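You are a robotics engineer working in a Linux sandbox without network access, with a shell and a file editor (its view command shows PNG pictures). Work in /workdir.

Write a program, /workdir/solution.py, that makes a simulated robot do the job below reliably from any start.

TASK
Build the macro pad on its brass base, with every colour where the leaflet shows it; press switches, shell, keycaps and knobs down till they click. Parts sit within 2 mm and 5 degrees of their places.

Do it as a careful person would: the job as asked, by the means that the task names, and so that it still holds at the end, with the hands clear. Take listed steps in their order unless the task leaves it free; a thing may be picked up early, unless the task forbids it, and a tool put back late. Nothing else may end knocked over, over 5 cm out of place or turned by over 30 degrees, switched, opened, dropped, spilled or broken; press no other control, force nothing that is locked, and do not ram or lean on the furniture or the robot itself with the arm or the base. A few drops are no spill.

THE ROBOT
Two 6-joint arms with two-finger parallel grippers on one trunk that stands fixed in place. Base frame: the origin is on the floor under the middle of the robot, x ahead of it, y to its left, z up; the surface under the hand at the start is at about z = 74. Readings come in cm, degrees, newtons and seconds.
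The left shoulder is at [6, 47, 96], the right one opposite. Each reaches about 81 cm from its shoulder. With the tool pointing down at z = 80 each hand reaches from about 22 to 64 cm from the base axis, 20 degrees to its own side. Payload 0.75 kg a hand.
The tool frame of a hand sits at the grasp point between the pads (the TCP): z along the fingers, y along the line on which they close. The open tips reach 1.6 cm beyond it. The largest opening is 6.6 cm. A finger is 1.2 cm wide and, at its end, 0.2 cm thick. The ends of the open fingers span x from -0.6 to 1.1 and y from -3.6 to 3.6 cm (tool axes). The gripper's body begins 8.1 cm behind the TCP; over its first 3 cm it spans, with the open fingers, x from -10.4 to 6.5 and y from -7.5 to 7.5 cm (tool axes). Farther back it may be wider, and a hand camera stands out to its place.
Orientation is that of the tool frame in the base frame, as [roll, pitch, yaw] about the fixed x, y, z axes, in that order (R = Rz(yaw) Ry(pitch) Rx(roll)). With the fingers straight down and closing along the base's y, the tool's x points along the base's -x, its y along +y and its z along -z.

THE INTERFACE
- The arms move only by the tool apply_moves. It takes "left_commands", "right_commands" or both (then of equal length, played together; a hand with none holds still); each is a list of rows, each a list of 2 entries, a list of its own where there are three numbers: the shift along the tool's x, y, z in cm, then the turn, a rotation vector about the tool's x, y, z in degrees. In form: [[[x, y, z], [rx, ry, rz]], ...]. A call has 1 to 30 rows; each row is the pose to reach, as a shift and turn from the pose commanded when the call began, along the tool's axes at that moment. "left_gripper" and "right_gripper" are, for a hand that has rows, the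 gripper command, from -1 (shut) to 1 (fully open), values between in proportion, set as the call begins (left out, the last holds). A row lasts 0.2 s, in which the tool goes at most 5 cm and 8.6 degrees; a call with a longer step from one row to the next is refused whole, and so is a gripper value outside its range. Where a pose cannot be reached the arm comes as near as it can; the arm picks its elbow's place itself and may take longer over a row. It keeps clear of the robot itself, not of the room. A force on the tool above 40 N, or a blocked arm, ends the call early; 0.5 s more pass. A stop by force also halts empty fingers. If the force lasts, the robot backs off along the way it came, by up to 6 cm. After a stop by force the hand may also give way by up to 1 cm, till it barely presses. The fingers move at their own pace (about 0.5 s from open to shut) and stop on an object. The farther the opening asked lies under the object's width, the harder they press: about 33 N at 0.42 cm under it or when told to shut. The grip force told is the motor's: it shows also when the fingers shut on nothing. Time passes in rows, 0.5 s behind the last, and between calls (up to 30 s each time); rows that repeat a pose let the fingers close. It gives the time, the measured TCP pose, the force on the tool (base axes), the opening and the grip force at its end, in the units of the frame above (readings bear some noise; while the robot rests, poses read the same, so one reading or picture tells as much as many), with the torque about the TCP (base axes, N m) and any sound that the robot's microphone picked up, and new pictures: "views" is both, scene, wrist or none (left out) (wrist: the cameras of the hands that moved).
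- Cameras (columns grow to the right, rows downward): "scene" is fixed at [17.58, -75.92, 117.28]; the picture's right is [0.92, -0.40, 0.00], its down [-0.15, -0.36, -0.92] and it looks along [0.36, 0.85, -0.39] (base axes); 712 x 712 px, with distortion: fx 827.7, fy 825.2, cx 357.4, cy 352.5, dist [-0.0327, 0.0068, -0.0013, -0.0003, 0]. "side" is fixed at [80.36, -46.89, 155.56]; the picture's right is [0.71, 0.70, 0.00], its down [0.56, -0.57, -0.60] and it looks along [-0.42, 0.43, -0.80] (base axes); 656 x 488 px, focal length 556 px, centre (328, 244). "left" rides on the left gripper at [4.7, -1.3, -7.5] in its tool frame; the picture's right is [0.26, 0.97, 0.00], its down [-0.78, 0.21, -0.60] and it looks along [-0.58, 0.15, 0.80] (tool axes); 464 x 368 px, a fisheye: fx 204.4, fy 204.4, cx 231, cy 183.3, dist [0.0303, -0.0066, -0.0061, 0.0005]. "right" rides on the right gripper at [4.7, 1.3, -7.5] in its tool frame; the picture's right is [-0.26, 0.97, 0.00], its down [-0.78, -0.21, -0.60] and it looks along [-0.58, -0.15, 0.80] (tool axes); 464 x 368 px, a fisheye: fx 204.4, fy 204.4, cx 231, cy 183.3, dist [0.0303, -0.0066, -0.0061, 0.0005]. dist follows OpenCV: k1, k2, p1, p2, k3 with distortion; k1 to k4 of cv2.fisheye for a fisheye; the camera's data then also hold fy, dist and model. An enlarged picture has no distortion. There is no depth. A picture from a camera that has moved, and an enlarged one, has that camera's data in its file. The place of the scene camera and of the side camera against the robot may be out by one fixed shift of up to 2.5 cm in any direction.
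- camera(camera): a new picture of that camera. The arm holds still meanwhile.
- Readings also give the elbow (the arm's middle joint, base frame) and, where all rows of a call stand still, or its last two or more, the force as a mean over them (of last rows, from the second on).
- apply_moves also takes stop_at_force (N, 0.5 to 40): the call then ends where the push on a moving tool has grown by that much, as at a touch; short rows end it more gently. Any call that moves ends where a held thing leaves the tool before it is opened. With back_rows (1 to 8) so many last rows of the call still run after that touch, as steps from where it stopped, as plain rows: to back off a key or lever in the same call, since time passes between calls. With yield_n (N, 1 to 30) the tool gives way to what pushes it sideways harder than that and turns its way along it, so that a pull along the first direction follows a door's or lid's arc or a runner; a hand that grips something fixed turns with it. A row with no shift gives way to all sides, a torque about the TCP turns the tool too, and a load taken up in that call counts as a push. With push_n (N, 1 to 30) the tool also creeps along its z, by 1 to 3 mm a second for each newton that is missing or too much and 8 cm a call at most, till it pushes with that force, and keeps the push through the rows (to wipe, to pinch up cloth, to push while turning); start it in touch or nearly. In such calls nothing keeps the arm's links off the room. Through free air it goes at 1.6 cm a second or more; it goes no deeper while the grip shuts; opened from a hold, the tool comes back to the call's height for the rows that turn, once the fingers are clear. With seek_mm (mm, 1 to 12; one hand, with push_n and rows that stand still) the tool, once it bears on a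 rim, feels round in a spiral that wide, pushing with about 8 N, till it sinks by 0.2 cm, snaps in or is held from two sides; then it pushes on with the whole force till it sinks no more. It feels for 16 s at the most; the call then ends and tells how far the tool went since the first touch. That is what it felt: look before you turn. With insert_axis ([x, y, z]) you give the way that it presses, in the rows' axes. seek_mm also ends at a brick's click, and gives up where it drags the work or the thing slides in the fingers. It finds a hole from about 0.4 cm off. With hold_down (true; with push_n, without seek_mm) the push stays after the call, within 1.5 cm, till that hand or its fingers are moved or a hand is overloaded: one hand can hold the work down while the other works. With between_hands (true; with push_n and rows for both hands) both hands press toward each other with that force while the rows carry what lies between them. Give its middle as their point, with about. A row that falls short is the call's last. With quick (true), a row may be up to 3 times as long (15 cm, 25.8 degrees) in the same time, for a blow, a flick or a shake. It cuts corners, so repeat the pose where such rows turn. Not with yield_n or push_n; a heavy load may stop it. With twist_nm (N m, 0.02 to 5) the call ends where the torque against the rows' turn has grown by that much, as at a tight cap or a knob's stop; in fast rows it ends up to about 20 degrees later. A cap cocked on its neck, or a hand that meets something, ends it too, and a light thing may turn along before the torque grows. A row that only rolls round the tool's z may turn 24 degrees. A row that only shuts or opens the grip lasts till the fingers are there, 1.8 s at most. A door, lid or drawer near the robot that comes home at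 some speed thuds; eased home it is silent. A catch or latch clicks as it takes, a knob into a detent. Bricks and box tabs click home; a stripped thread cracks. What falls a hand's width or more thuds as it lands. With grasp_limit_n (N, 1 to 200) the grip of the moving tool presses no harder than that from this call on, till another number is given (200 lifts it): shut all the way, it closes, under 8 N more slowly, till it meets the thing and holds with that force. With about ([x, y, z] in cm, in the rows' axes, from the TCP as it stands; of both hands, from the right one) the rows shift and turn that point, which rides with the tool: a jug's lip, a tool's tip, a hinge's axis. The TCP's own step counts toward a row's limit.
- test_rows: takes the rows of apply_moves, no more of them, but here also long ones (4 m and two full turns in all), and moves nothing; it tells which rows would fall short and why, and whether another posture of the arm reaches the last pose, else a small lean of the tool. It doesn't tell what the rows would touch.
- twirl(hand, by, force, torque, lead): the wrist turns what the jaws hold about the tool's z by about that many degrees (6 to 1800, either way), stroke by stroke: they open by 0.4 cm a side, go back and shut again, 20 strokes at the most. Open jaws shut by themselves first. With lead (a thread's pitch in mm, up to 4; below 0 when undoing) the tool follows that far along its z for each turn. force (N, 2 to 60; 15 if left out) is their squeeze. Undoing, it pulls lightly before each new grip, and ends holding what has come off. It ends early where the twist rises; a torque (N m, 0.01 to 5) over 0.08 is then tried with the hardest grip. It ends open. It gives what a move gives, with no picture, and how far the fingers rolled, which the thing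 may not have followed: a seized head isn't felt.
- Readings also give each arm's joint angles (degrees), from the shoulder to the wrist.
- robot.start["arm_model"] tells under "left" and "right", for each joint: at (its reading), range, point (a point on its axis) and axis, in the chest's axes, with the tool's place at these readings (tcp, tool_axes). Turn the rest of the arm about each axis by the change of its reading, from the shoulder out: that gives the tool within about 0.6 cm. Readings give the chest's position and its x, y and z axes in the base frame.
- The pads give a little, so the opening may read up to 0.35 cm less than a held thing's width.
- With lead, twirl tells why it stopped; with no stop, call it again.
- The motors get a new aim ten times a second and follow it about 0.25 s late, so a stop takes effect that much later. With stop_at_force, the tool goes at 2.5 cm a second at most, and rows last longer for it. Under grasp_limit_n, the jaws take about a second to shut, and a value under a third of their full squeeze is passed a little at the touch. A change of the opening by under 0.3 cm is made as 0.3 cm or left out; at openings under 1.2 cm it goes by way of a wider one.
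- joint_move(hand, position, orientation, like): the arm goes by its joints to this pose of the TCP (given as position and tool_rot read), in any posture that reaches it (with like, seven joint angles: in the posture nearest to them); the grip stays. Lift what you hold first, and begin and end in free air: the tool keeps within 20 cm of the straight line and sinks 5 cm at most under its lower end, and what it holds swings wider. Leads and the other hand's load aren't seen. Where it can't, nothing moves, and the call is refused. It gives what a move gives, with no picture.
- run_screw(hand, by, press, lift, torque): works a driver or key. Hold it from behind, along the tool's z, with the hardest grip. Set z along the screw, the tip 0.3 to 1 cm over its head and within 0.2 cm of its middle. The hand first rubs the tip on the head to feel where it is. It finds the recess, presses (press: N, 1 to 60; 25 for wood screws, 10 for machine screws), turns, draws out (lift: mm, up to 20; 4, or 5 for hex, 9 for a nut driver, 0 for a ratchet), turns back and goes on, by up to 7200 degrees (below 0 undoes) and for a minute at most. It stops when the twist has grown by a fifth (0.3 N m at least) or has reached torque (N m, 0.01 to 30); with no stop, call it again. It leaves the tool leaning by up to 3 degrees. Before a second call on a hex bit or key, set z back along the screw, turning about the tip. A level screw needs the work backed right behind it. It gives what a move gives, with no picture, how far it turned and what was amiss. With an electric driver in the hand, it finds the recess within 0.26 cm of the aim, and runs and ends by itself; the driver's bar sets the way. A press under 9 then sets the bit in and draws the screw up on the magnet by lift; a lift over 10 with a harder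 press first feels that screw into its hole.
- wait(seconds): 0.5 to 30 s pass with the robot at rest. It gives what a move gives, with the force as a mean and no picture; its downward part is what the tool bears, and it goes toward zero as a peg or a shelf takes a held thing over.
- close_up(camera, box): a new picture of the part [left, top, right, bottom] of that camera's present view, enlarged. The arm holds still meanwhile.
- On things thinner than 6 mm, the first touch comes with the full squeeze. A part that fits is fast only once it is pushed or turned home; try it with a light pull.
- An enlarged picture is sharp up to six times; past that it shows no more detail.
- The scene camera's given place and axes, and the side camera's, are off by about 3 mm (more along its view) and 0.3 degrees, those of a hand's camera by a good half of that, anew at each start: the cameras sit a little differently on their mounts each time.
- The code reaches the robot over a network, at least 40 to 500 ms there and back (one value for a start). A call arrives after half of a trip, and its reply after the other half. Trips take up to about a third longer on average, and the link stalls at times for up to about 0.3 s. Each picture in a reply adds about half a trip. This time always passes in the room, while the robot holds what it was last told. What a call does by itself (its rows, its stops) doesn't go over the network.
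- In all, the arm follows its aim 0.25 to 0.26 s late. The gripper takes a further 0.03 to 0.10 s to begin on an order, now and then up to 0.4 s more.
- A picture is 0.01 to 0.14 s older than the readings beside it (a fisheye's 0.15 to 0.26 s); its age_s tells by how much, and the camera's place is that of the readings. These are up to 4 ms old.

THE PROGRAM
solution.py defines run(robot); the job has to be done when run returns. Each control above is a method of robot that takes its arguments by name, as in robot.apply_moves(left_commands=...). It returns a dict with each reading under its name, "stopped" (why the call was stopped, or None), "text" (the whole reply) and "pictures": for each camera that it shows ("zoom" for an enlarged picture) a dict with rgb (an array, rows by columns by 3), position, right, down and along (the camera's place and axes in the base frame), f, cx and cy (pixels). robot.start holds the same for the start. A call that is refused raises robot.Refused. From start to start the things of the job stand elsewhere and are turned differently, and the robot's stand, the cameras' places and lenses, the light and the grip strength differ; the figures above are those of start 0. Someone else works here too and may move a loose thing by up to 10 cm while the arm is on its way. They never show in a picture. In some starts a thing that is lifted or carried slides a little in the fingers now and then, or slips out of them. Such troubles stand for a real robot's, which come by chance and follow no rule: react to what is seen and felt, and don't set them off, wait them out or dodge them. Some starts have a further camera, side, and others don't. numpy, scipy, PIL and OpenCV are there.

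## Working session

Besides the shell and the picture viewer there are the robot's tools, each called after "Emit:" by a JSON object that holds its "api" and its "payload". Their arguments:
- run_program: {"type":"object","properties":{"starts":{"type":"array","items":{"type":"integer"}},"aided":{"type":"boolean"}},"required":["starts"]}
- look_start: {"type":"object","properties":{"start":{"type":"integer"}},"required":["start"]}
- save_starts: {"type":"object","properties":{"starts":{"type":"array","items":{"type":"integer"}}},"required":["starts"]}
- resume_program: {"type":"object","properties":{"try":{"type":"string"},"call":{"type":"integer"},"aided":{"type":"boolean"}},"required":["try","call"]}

Start 0 reads:
t: 0.0
left_position: [35.17, 4.11, 98.98]
left_tool_rot: [179.4, -0.4, 180.0]
left_ft_force: [-0.2, 0.6, -0.4]
left_wrist_torque: [0.01, 0.0, -0.03]
left_gripper_width: 6.61
left_grip_force: 0.1
left_joint angles: [55.8, 35.3, 0.0, 51.0, 0.1, 94.5, 55.7]
left_elbow: [18.48, 28.6, 117.01]
right_position: [38.54, -30.83, 98.82]
right_tool_rot: [-179.7, -0.4, -179.8]
right_ft_force: [-0.6, 0.9, 0.5]
right_wrist_torque: [0.01, -0.01, -0.01]
right_gripper_width: 6.61
right_grip_force: 0.0
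right_joint angles: [26.5, 2.6, 0.0, 100.7, -0.1, 77.2, 26.3]
right_elbow: [12.49, -43.71, 125.7]
chest position: [-0.01, 0.01, 95.99]
chest axes: [[1.0, 0.0004, 0.0], [-0.0004, 1.0, 0.0], [0.0, 0.0, 1.0]]
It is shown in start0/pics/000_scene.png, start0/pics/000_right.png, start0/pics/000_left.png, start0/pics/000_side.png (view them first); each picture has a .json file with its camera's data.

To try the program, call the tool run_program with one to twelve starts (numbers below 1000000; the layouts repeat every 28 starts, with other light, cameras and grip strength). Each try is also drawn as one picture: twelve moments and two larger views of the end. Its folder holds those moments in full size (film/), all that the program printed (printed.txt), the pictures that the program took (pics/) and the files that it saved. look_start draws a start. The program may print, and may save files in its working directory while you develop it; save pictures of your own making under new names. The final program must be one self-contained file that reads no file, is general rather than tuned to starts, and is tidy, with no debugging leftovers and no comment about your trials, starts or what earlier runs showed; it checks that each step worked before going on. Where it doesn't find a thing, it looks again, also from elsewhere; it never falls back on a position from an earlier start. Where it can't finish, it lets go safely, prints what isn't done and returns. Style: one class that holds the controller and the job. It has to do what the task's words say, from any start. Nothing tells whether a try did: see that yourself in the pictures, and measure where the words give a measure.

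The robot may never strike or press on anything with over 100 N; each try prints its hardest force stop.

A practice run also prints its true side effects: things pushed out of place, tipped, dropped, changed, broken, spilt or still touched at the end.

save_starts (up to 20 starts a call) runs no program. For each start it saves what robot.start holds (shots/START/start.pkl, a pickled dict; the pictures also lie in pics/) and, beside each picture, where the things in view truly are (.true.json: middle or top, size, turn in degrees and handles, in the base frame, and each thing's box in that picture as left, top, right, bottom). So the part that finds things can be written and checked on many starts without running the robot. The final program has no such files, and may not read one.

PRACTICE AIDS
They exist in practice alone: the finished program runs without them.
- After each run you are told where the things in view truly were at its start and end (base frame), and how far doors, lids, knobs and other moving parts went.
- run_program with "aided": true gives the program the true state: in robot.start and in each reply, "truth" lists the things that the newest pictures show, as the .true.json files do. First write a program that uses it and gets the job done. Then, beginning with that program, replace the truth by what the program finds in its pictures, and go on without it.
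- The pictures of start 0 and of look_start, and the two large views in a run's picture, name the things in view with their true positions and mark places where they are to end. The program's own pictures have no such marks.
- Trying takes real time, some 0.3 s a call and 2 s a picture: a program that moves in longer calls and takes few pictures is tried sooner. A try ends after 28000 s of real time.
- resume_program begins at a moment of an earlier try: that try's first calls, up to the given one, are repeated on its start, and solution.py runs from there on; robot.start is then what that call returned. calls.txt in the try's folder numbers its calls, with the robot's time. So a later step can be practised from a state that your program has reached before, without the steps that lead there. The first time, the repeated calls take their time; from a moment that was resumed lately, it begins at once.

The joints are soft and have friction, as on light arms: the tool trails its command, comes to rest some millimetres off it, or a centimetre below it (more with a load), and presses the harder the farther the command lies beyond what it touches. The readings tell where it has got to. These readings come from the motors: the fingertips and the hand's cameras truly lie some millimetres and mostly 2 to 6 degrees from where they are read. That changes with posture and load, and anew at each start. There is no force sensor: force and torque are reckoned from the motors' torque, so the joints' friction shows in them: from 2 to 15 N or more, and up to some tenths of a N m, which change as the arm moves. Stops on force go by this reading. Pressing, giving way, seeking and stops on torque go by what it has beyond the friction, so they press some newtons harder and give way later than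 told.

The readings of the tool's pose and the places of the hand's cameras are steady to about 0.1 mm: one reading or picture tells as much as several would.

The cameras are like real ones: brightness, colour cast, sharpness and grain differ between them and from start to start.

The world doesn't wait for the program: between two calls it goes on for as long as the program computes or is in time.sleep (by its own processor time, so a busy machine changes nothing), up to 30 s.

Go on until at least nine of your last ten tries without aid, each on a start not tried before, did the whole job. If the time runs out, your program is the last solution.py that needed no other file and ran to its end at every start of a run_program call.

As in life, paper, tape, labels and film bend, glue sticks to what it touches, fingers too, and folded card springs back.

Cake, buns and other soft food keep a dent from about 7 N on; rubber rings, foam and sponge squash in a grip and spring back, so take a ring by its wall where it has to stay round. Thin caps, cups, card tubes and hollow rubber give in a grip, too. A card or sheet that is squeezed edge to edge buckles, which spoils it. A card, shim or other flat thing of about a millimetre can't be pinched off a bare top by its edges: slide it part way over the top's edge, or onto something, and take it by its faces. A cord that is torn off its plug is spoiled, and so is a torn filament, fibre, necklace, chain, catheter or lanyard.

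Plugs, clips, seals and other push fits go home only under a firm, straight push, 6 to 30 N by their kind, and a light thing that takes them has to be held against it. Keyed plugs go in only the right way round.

```bash
cd /workdir; ls -laR . | head -60; nproc; free -g; python3 -c "import cv2, scipy, numpy, sys; print(cv2.__version__, scipy.__version__, numpy.__version__, sys.version)"; pip list 2>/dev/null
```

```text
.:
total 16
drwxr-xr-x  4 agent agent 4096 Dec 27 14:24 .
drwxr-xr-x 22 root  root  4096 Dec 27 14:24 ..
drwxr-xr-x  2 agent agent 4096 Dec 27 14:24 pics
drwxr-xr-x  3 agent agent 4096 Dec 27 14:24 start0

./pics:
total 8
drwxr-xr-x 2 agent agent 4096 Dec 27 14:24 .
drwxr-xr-x 4 agent agent 4096 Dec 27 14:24 ..

./start0:
total 12
drwxr-xr-x 3 agent agent 4096 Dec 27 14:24 .
drwxr-xr-x 4 agent agent 4096 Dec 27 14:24 ..
drwxr-xr-x 2 agent agent 4096 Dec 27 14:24 pics

./start0/pics:
total 1828
drwxr-xr-x 2 agent agent   4096 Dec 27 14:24 .
drwxr-xr-x 3 agent agent   4096 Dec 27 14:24 ..
-rw-r--r-- 1 agent agent    270 Jan  1  1970 000_left.json
-rw-r--r-- 1 agent agent 270613 Jan  1  1970 000_left.png
-rw-r--r-- 1 agent agent    275 Jan  1  1970 000_right.json
-rw-r--r-- 1 agent agent 239212 Jan  1  1970 000_right.png
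-rw-r--r-- 1 agent agent    277 Jan  1  1970 000_scene.json
-rw-r--r-- 1 agent agent 809271 Jan  1  1970 000_scene.png
-rw-r--r-- 1 agent agent    195 Jan  1  1970 000_side.json
-rw-r--r-- 1 agent agent 517586 Jan  1  1970 000_side.png
2
               total        used        free      shared  buff/cache   available
Mem:               3           0           3           0           0           3
Swap:              0           0           0
4.12.0 1.16.1 2.3.5 3.13.15 (main, Aug  5 2026, 12:25:43) [GCC 15.3.0]
```

View /workdir/start0/pics/000_scene.png

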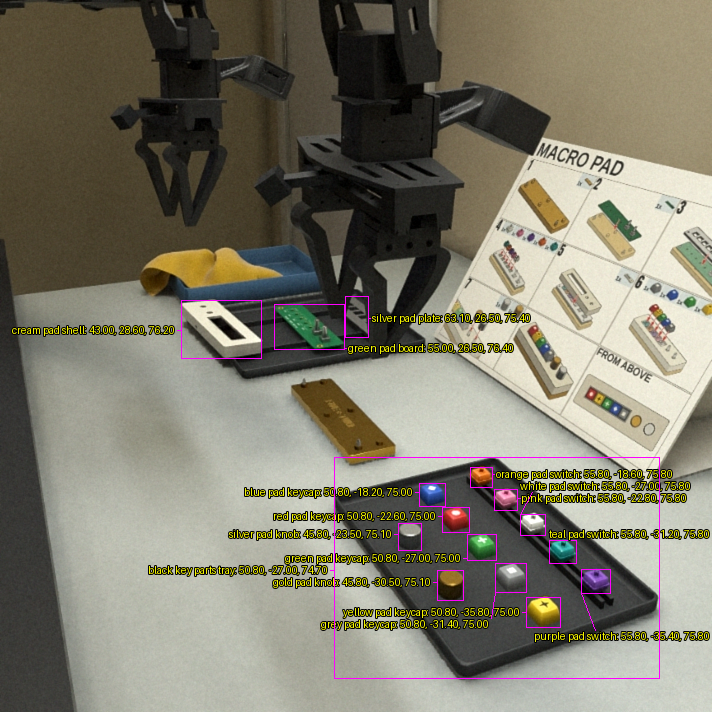

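View /workdir/start0/pics/000_right.png

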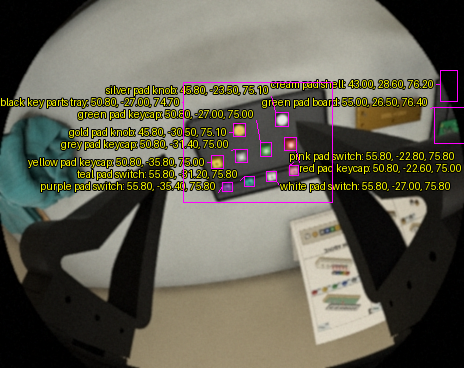

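View /workdir/start0/pics/000_left.png

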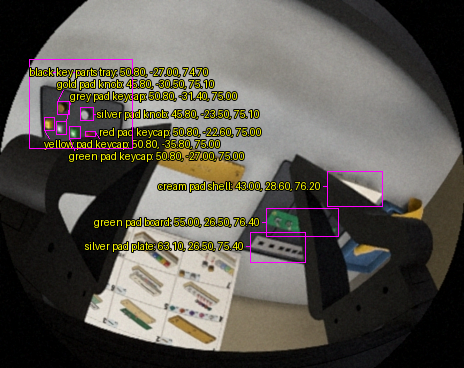

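View /workdir/start0/pics/000_side.png

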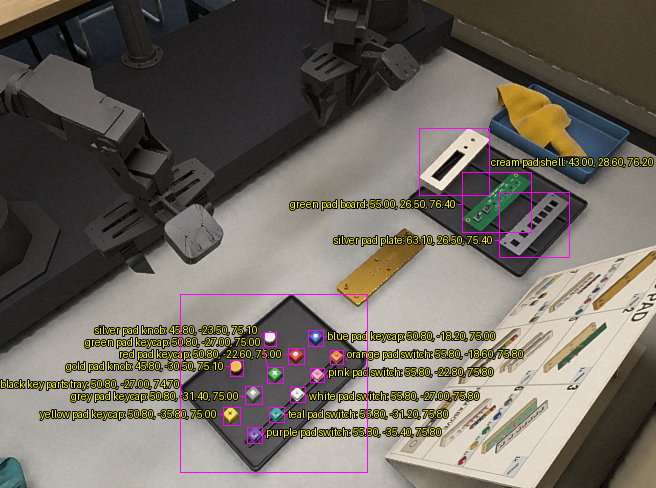

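Emit:
{"api": "save_starts", "payload": {"starts": [0,1,2,3,4,5,6,7,8,9,10,11,12,13]}}

```text
shots/0: start.pkl, pics/000_scene.true.json, pics/000_right.true.json, pics/000_left.true.json, pics/000_side.true.json
shots/1: start.pkl, pics/000_scene.true.json, pics/000_right.true.json, pics/000_left.true.json, pics/000_side.true.json
shots/2: start.pkl, pics/000_scene.true.json, pics/000_right.true.json, pics/000_left.true.json, pics/000_side.true.json
shots/3: start.pkl, pics/000_scene.true.json, pics/000_right.true.json, pics/000_left.true.json, pics/000_side.true.json
shots/4: start.pkl, pics/000_scene.true.json, pics/000_right.true.json, pics/000_left.true.json, pics/000_side.true.json
shots/5: start.pkl, pics/000_scene.true.json, pics/000_right.true.json, pics/000_left.true.json, pics/000_side.true.json
shots/6: start.pkl, pics/000_scene.true.json, pics/000_right.true.json, pics/000_left.true.json, pics/000_side.true.json
shots/7: start.pkl, pics/000_scene.true.json, pics/000_right.true.json, pics/000_left.true.json, pics/000_side.true.json
shots/8: start.pkl, pics/000_scene.true.json, pics/000_right.true.json, pics/000_left.true.json, pics/000_side.true.json
shots/9: start.pkl, pics/000_scene.true.json, pics/000_right.true.json, pics/000_left.true.json, pics/000_side.true.json
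shots/10: start.pkl, pics/000_scene.true.json, pics/000_right.true.json, pics/000_left.true.json, pics/000_side.true.json
shots/11: start.pkl, pics/000_scene.true.json, pics/000_right.true.json, pics/000_left.true.json, pics/000_side.true.json
shots/12: start.pkl, pics/000_scene.true.json, pics/000_right.true.json, pics/000_left.true.json, pics/000_side.true.json
shots/13: start.pkl, pics/000_scene.true.json, pics/000_right.true.json, pics/000_left.true.json, pics/000_side.true.json
```

```bash
cd /workdir; cat start0/pics/*.json; ls -R shots | head -40; python3 -c "
import pkgutil
print([m.name for m in pkgutil.iter_modules() if 'site-packages' in str(m.module_finder)])"; which gcc g++ cc
```

```text
{"position": [30.51, 2.8, 106.6], "right": [-0.2564, 0.9665, 0.0121], "down": [0.7803, 0.1997, 0.5926], "along": [0.5703, 0.1613, -0.8054], "f": 204.4, "cx": 231.0, "cy": 183.3, "fy": 204.4, "dist": [0.0303, -0.0066, -0.0061, 0.0005], "model": "fisheye", "age_s": 0.228}{"position": [33.89, -29.6, 106.41], "right": [0.2528, 0.9674, -0.0075], "down": [0.7806, -0.1994, 0.5924], "along": [0.5717, -0.1556, -0.8056], "f": 204.4, "cx": 231.0, "cy": 183.3, "fy": 204.4, "dist": [0.0303, -0.0066, -0.0061, 0.0005], "model": "fisheye", "age_s": 0.215}{"position": [17.58, -75.92, 117.28], "right": [0.9184, -0.3956, 0.0], "down": [-0.1536, -0.3565, -0.9216], "along": [0.3646, 0.8464, -0.3882], "f": 827.7, "cx": 357.4, "cy": 352.5, "fy": 825.2, "dist": [-0.0327, 0.0068, -0.0013, -0.0003, 0], "model": "radial", "age_s": 0.034}{"position": [80.36, -46.89, 155.56], "right": [0.7108, 0.7034, 0.0], "down": [0.5615, -0.5675, -0.6022], "along": [-0.4236, 0.428, -0.7984], "f": 555.8, "cx": 328.0, "cy": 244.0, "age_s": 0.018}shots:
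0
1
10
11
12
13
2
3
4
5
6
7
8
9

shots/0:
pics
start.pkl

shots/0/pics:
000_left.json
000_left.png
000_left.true.json
000_right.json
000_right.png
000_right.true.json
000_scene.json
000_scene.png
000_scene.true.json
000_side.json
000_side.png
000_side.true.json

shots/1:
pics
start.pkl

shots/1/pics:
000_left.json
['OpenGL', 'PIL', 'absl', 'etils', 'fsspec', 'glfw', 'importlib_resources', 'mujoco', 'numpy', 'scipy', 'typing_extensions', 'zipp']which: no gcc in (/usr/local/sbin:/usr/local/bin:/usr/sbin:/usr/bin:/sbin:/bin)
which: no g++ in (/usr/local/sbin:/usr/local/bin:/usr/sbin:/usr/bin:/sbin:/bin)
which: no cc in (/usr/local/sbin:/usr/local/bin:/usr/sbin:/usr/bin:/sbin:/bin)
```

```bash
cd /workdir; cat shots/0/pics/000_side.true.json; echo; python3 -c "
import pickle
d=pickle.load(open('shots/0/start.pkl','rb'))
for k,v in d.items():
    if k=='pictures':
        for kk,vv in v.items(): print(kk,{a:(b.shape if hasattr(b,'shape') else b) for a,b in vv.items()})
    else: print(k,v)
"
```

```text
{"time_s": 0.0, "things": [{"name": "green pad board", "centre": [55.0, 26.5, 76.4], "size": [17.2, 4.2, 2.4], "yaw": -90.0, "tilt": 0, "foot_top_z": [75.2, 77.5], "box": [462, 172, 531, 232]}, {"name": "silver pad plate", "centre": [63.1, 26.5, 75.4], "size": [17.2, 4.2, 0.5], "yaw": -90.0, "tilt": 0, "foot_top_z": [75.2, 75.7], "box": [499, 192, 569, 257]}, {"name": "cream pad shell", "centre": [43.0, 28.6, 76.2], "size": [18.2, 5.2, 1.6], "yaw": 95.0, "tilt": 3, "foot_top_z": [75.2, 77.1], "box": [419, 128, 489, 195]}, {"name": "teal pad switch", "centre": [55.8, -31.2, 75.8], "size": [1.6, 1.6, 1.8], "yaw": -90.0, "tilt": 0, "foot_top_z": [74.9, 76.7], "box": [269, 407, 284, 422]}, {"name": "orange pad switch", "centre": [55.8, -18.6, 75.8], "size": [1.6, 1.6, 1.8], "yaw":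 -90.0, "tilt": 0, "foot_top_z": [74.9, 76.7], "box": [330, 350, 343, 364]}, {"name": "purple pad switch", "centre": [55.8, -35.4, 75.8], "size": [1.6, 1.6, 1.8], "yaw": -90.0, "tilt": 0, "foot_top_z": [74.9, 76.7], "box": [247, 427, 262, 443]}, {"name": "pink pad switch", "centre": [55.8, -22.8, 75.8], "size": [1.6, 1.6, 1.8], "yaw": -90.0, "tilt": 0, "foot_top_z": [74.9, 76.7], "box": [310, 368, 324, 382]}, {"name": "white pad switch", "centre": [55.8, -27.0, 75.8], "size": [1.6, 1.6, 1.8], "yaw": -90.0, "tilt": 0, "foot_top_z": [74.9, 76.7], "box": [290, 387, 305, 402]}, {"name": "red pad keycap", "centre": [50.8, -22.6, 75.0], "size": [1.8, 1.8, 1.2], "yaw": -90.0, "tilt": 0, "foot_top_z": [74.4, 75.5], "box": [288, 348, 304, 364]}, {"name": "yellow pad keycap", "centre": [50.8, -35.8, 75.0], "size": [1.8, 1.8, 1.2], "yaw": -90.0, "tilt": 0, "foot_top_z": [74.4, 75.5], "box": [223, 407, 240, 425]}, {"name": "green pad keycap", "centre": [50.8, -27.0, 75.0], "size": [1.8, 1.8, 1.2], "yaw": -90.0, "tilt": 0, "foot_top_z": [74.4, 75.5], "box": [267, 367, 283, 383]}, {"name": "blue pad keycap", "centre": [50.8, -18.2, 75.0], "size": [1.8, 1.8, 1.2], "yaw": -90.0, "tilt": 0, "foot_top_z": [74.4, 75.5], "box": [308, 330, 323, 346]}, {"name": "grey pad keycap", "centre": [50.8, -31.4, 75.0], "size": [1.8, 1.8, 1.2], "yaw": -90.0, "tilt": 0, "foot_top_z": [74.4, 75.5], "box": [245, 386, 262, 404]}, {"name": "gold pad knob", "centre": [45.8, -30.5, 75.1], "size": [1.9, 1.9, 1.5], "yaw": -90.0, "tilt": 0, "foot_top_z": [74.4, 75.9], "box": [230, 360, 243, 376]}, {"name": "silver pad knob", "centre": [45.8, -23.5, 75.1], "size": [1.9, 1.9, 1.5], "yaw": -90.0, "tilt": 0, "foot_top_z": [74.4, 75.9], "box": [264, 332, 276, 346]}, {"name": "black key parts tray", "centre": [50.8, -27.0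, 74.7], "size": [23.5, 17.5, 1.4], "yaw": -90.0, "tilt": 0, "foot_top_z": [74.0, 75.4], "box": [180, 294, 367, 472]}]}
stopped None
text t: 0.0
left_position: [35.17, 4.11, 98.98]
left_tool_rot: [179.4, -0.4, 180.0]
left_ft_force: [-0.2, 0.6, -0.4]
left_wrist_torque: [0.01, 0.0, -0.03]
left_gripper_width: 6.61
left_grip_force: 0.1
left_joint angles: [55.8, 35.3, 0.0, 51.0, 0.1, 94.5, 55.7]
left_elbow: [18.48, 28.6, 117.01]
right_position: [38.54, -30.83, 98.82]
right_tool_rot: [-179.7, -0.4, -179.8]
right_ft_force: [-0.6, 0.9, 0.5]
right_wrist_torque: [0.01, -0.01, -0.01]
right_gripper_width: 6.61
right_grip_force: 0.0
right_joint angles: [26.5, 2.6, 0.0, 100.7, -0.1, 77.2, 26.3]
right_elbow: [12.49, -43.71, 125.7]
chest position: [-0.01, 0.01, 95.99]
chest axes: [[1.0, 0.0004, 0.0], [-0.0004, 1.0, 0.0], [0.0, 0.0, 1.0]]
t 0.0
left_position [35.17, 4.11, 98.98]
left_tool_rot [179.4, -0.4, 180.0]
left_ft_force [-0.2, 0.6, -0.4]
left_wrist_torque [0.01, 0.0, -0.03]
left_gripper_width 6.61
left_grip_force 0.1
left_joint angles [55.8, 35.3, 0.0, 51.0, 0.1, 94.5, 55.7]
left_elbow [18.48, 28.6, 117.01]
right_position [38.54, -30.83, 98.82]
right_tool_rot [-179.7, -0.4, -179.8]
right_ft_force [-0.6, 0.9, 0.5]
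right_wrist_torque [0.01, -0.01, -0.01]
right_gripper_width 6.61
right_grip_force 0.0
right_joint angles [26.5, 2.6, 0.0, 100.7, -0.1, 77.2, 26.3]
right_elbow [12.49, -43.71, 125.7]
chest position [-0.01, 0.01, 95.99]
chest axes [[1.0, 0.0004, 0.0], [-0.0004, 1.0, 0.0], [0.0, 0.0, 1.0]]
scene {'position': (3,), 'right': (3,), 'down': (3,), 'along': (3,), 'f': 827.7, 'cx': 357.4, 'cy': 352.5, 'fy': 825.2, 'dist': (5,), 'model': 'radial', 'age_s': 0.034, 'rgb': (712, 712, 3)}
right {'position': (3,), 'right': (3,), 'down': (3,), 'along': (3,), 'f': 204.4, 'cx': 231.0, 'cy': 183.3, 'fy': 204.4, 'dist': (4,), 'model': 'fisheye', 'age_s': 0.215, 'rgb': (368, 464, 3)}
left {'position': (3,), 'right': (3,), 'down': (3,), 'along': (3,), 'f': 204.4, 'cx': 231.0, 'cy': 183.3, 'fy': 204.4, 'dist': (4,), 'model': 'fisheye', 'age_s': 0.228, 'rgb': (368, 464, 3)}
side {'position': (3,), 'right': (3,), 'down': (3,), 'along': (3,), 'f': 555.8, 'cx': 328.0, 'cy': 244.0, 'age_s': 0.018, 'rgb': (488, 656, 3)}
arm_model {'left': {'at': [55.77, 35.34, 0.0, 50.98, 0.06, 94.47, 55.71], 'range': [[-175.0, 175.0], [-104.0, 70.0], [0.0, 0.0], [2.0, 178.0], [-175.0, 175.0], [-105.0, 126.0], [-175.0, 175.0]], 'point': [[6.0, 47.0, -4.8], [6.0, 47.0, 0.0], [6.0, 47.0, 0.0], [18.5, 28.64, 21.03], [29.72, 12.14, 22.31], [35.34, 3.88, 22.95], [35.25, 4.0, 12.48]], 'axis': [[0.0, 0.0, -1.0], [0.8267, 0.5626, 0.0], [0.0, 0.0, 0.0], [0.8267, 0.5626, 0.0], [-0.5614, 0.825, -0.0641], [0.8268, 0.5625, -0.001], [0.0086, -0.0108, 0.9999]], 'slides': [False, False, False, False, False, False, False], 'tcp': [35.17, 4.1, 2.98], 'tool_axes': [[-1.0, 0.0002, 0.0078], [0.0003, 0.9999, 0.0108], [-0.0078, 0.0108, -0.9999]]}, 'right': {'at': [26.46, 2.55, 0.0, 100.74, -0.11, 77.22, 26.29], 'range': [[-175.0, 175.0], [-104.0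, 70.0], [0.0, 0.0], [2.0, 178.0], [-175.0, 175.0], [-105.0, 126.0], [-175.0, 175.0]], 'point': [[6.0, -47.0, -4.81], [6.0, -47.0, 0.0], [6.0, -47.0, 0.0], [12.52, -43.75, 29.7], [29.95, -35.08, 25.11], [38.66, -30.74, 22.81], [38.58, -30.8, 12.33]], 'axis': [[0.0, 0.0, 1.0], [-0.4456, 0.8952, 0.0], [0.0, 0.0, 0.0], [-0.4456, 0.8952, 0.0], [0.8712, 0.4337, -0.2299], [-0.446, 0.895, -0.0018], [-0.0072, -0.0056, -1.0]], 'slides': [False, False, False, False, False, False, False], 'tcp': [38.52, -30.86, 2.83], 'tool_axes': [[-1.0, -0.0027, 0.0065], [-0.0027, 1.0, -0.0056], [-0.0064, -0.0056, -1.0]]}}
```

```bash
cd /workdir; mkdir -p tmp; python3 -c "
import cv2, numpy as np
for a,rng in (('a',range(0,6)),('b',range(6,12))):
    ims=[cv2.resize(cv2.imread(f'shots/{i}/pics/000_scene.png'),(600,600)) for i in rng]
    cv2.imwrite(f'tmp/m{a}.png',np.vstack([np.hstack(ims[:3]),np.hstack(ims[3:])]))
"
```

```text
(no output)
```

View /workdir/tmp/ma.png

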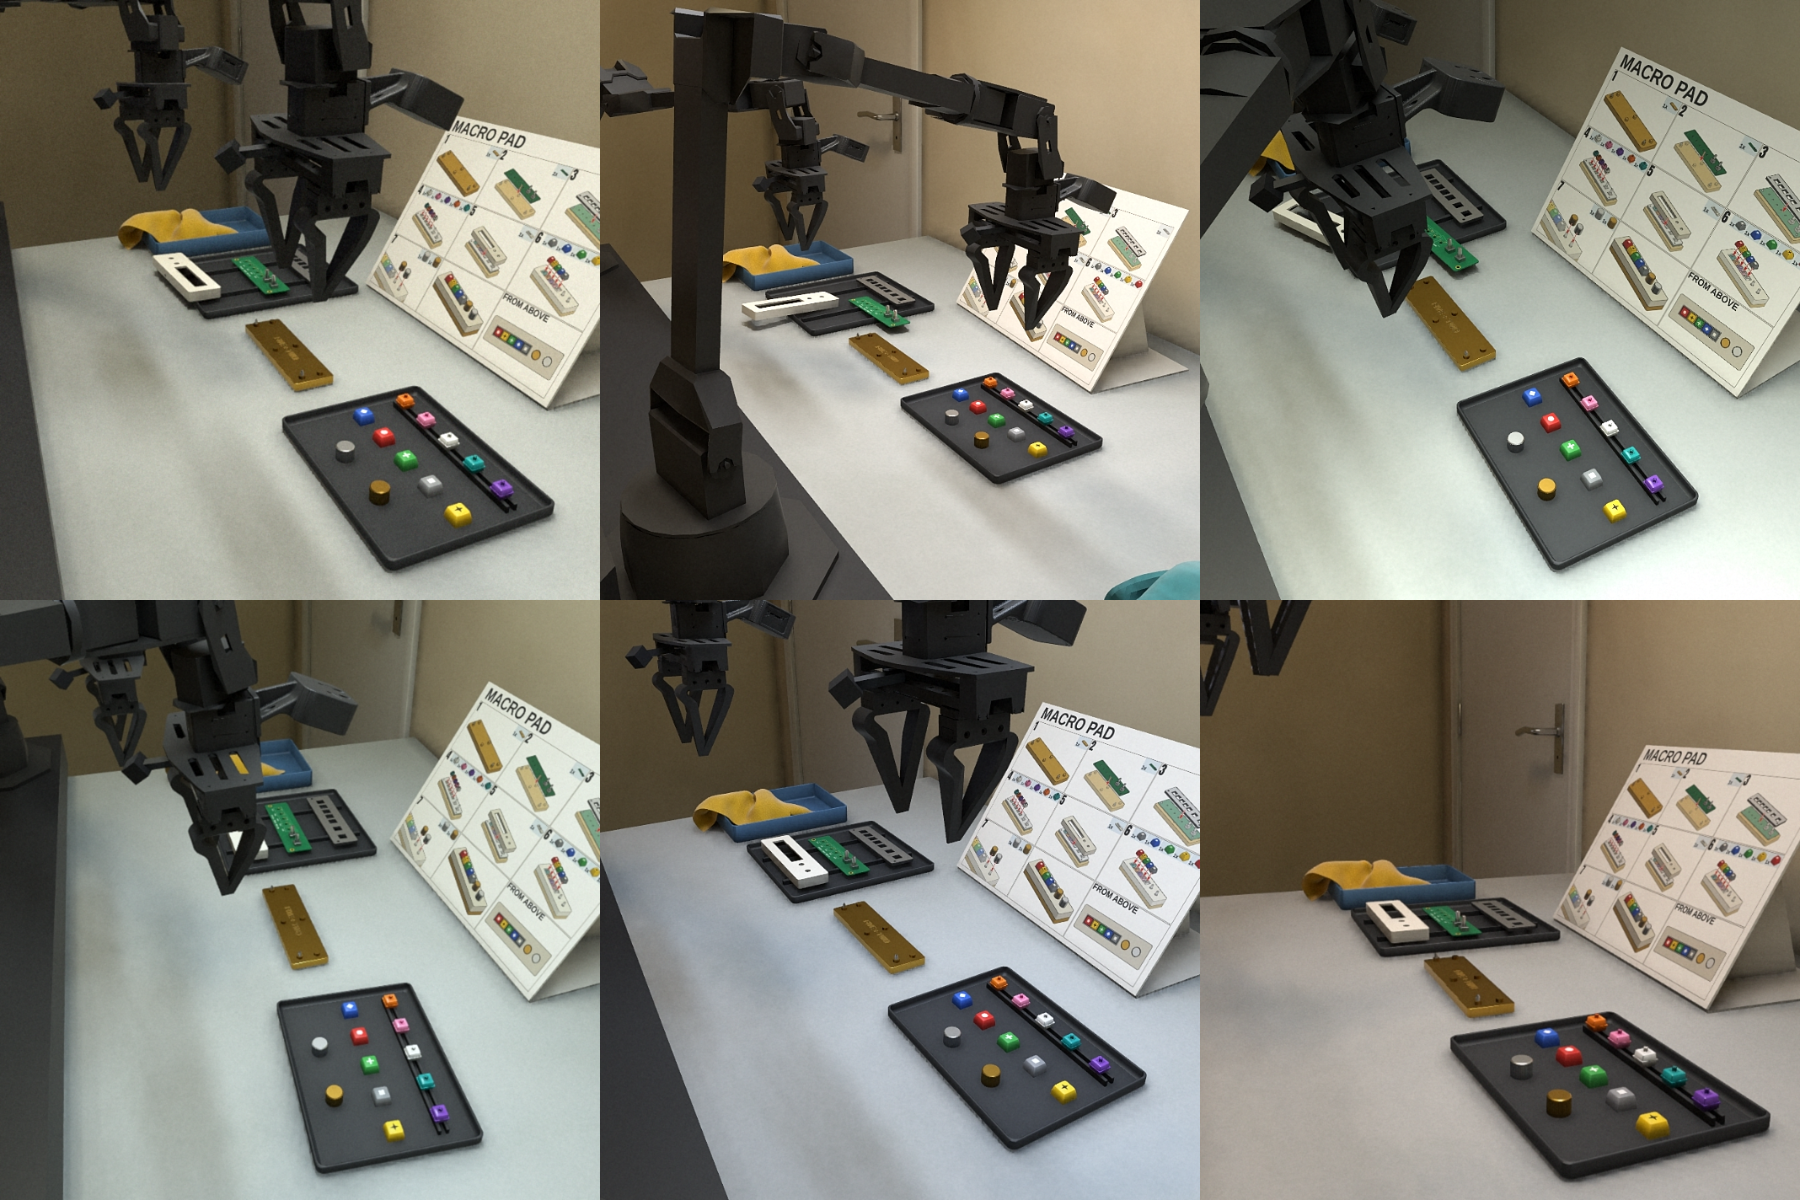

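Emit:
{"api": "save_starts", "payload": {"starts": [14,15,16,17,18,19,20,21,22,23,24,25,26,27,28,29,30,31]}}

```text
shots/14: start.pkl, pics/000_scene.true.json, pics/000_right.true.json, pics/000_left.true.json, pics/000_side.true.json
shots/15: start.pkl, pics/000_scene.true.json, pics/000_right.true.json, pics/000_left.true.json, pics/000_side.true.json
shots/16: start.pkl, pics/000_scene.true.json, pics/000_right.true.json, pics/000_left.true.json, pics/000_side.true.json
shots/17: start.pkl, pics/000_scene.true.json, pics/000_right.true.json, pics/000_left.true.json, pics/000_side.true.json
shots/18: start.pkl, pics/000_scene.true.json, pics/000_right.true.json, pics/000_left.true.json, pics/000_side.true.json
shots/19: start.pkl, pics/000_scene.true.json, pics/000_right.true.json, pics/000_left.true.json, pics/000_side.true.json
shots/20: start.pkl, pics/000_scene.true.json, pics/000_right.true.json, pics/000_left.true.json, pics/000_side.true.json
shots/21: start.pkl, pics/000_scene.true.json, pics/000_right.true.json, pics/000_left.true.json, pics/000_side.true.json
shots/22: start.pkl, pics/000_scene.true.json, pics/000_right.true.json, pics/000_left.true.json, pics/000_side.true.json
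shots/23: start.pkl, pics/000_scene.true.json, pics/000_right.true.json, pics/000_left.true.json, pics/000_side.true.json
shots/24: start.pkl, pics/000_scene.true.json, pics/000_right.true.json, pics/000_left.true.json, pics/000_side.true.json
shots/25: start.pkl, pics/000_scene.true.json, pics/000_right.true.json, pics/000_left.true.json, pics/000_side.true.json
shots/26: start.pkl, pics/000_scene.true.json, pics/000_right.true.json, pics/000_left.true.json, pics/000_side.true.json
shots/27: start.pkl, pics/000_scene.true.json, pics/000_right.true.json, pics/000_left.true.json, pics/000_side.true.json
shots/28: start.pkl, pics/000_scene.true.json, pics/000_right.true.json, pics/000_left.true.json, pics/000_side.true.json
shots/29: start.pkl, pics/000_scene.true.json, pics/000_right.true.json, pics/000_left.true.json, pics/000_side.true.json
shots/30: start.pkl, pics/000_scene.true.json, pics/000_right.true.json, pics/000_left.true.json, pics/000_side.true.json
shots/31: start.pkl, pics/000_scene.true.json, pics/000_right.true.json, pics/000_left.true.json, pics/000_side.true.json
```

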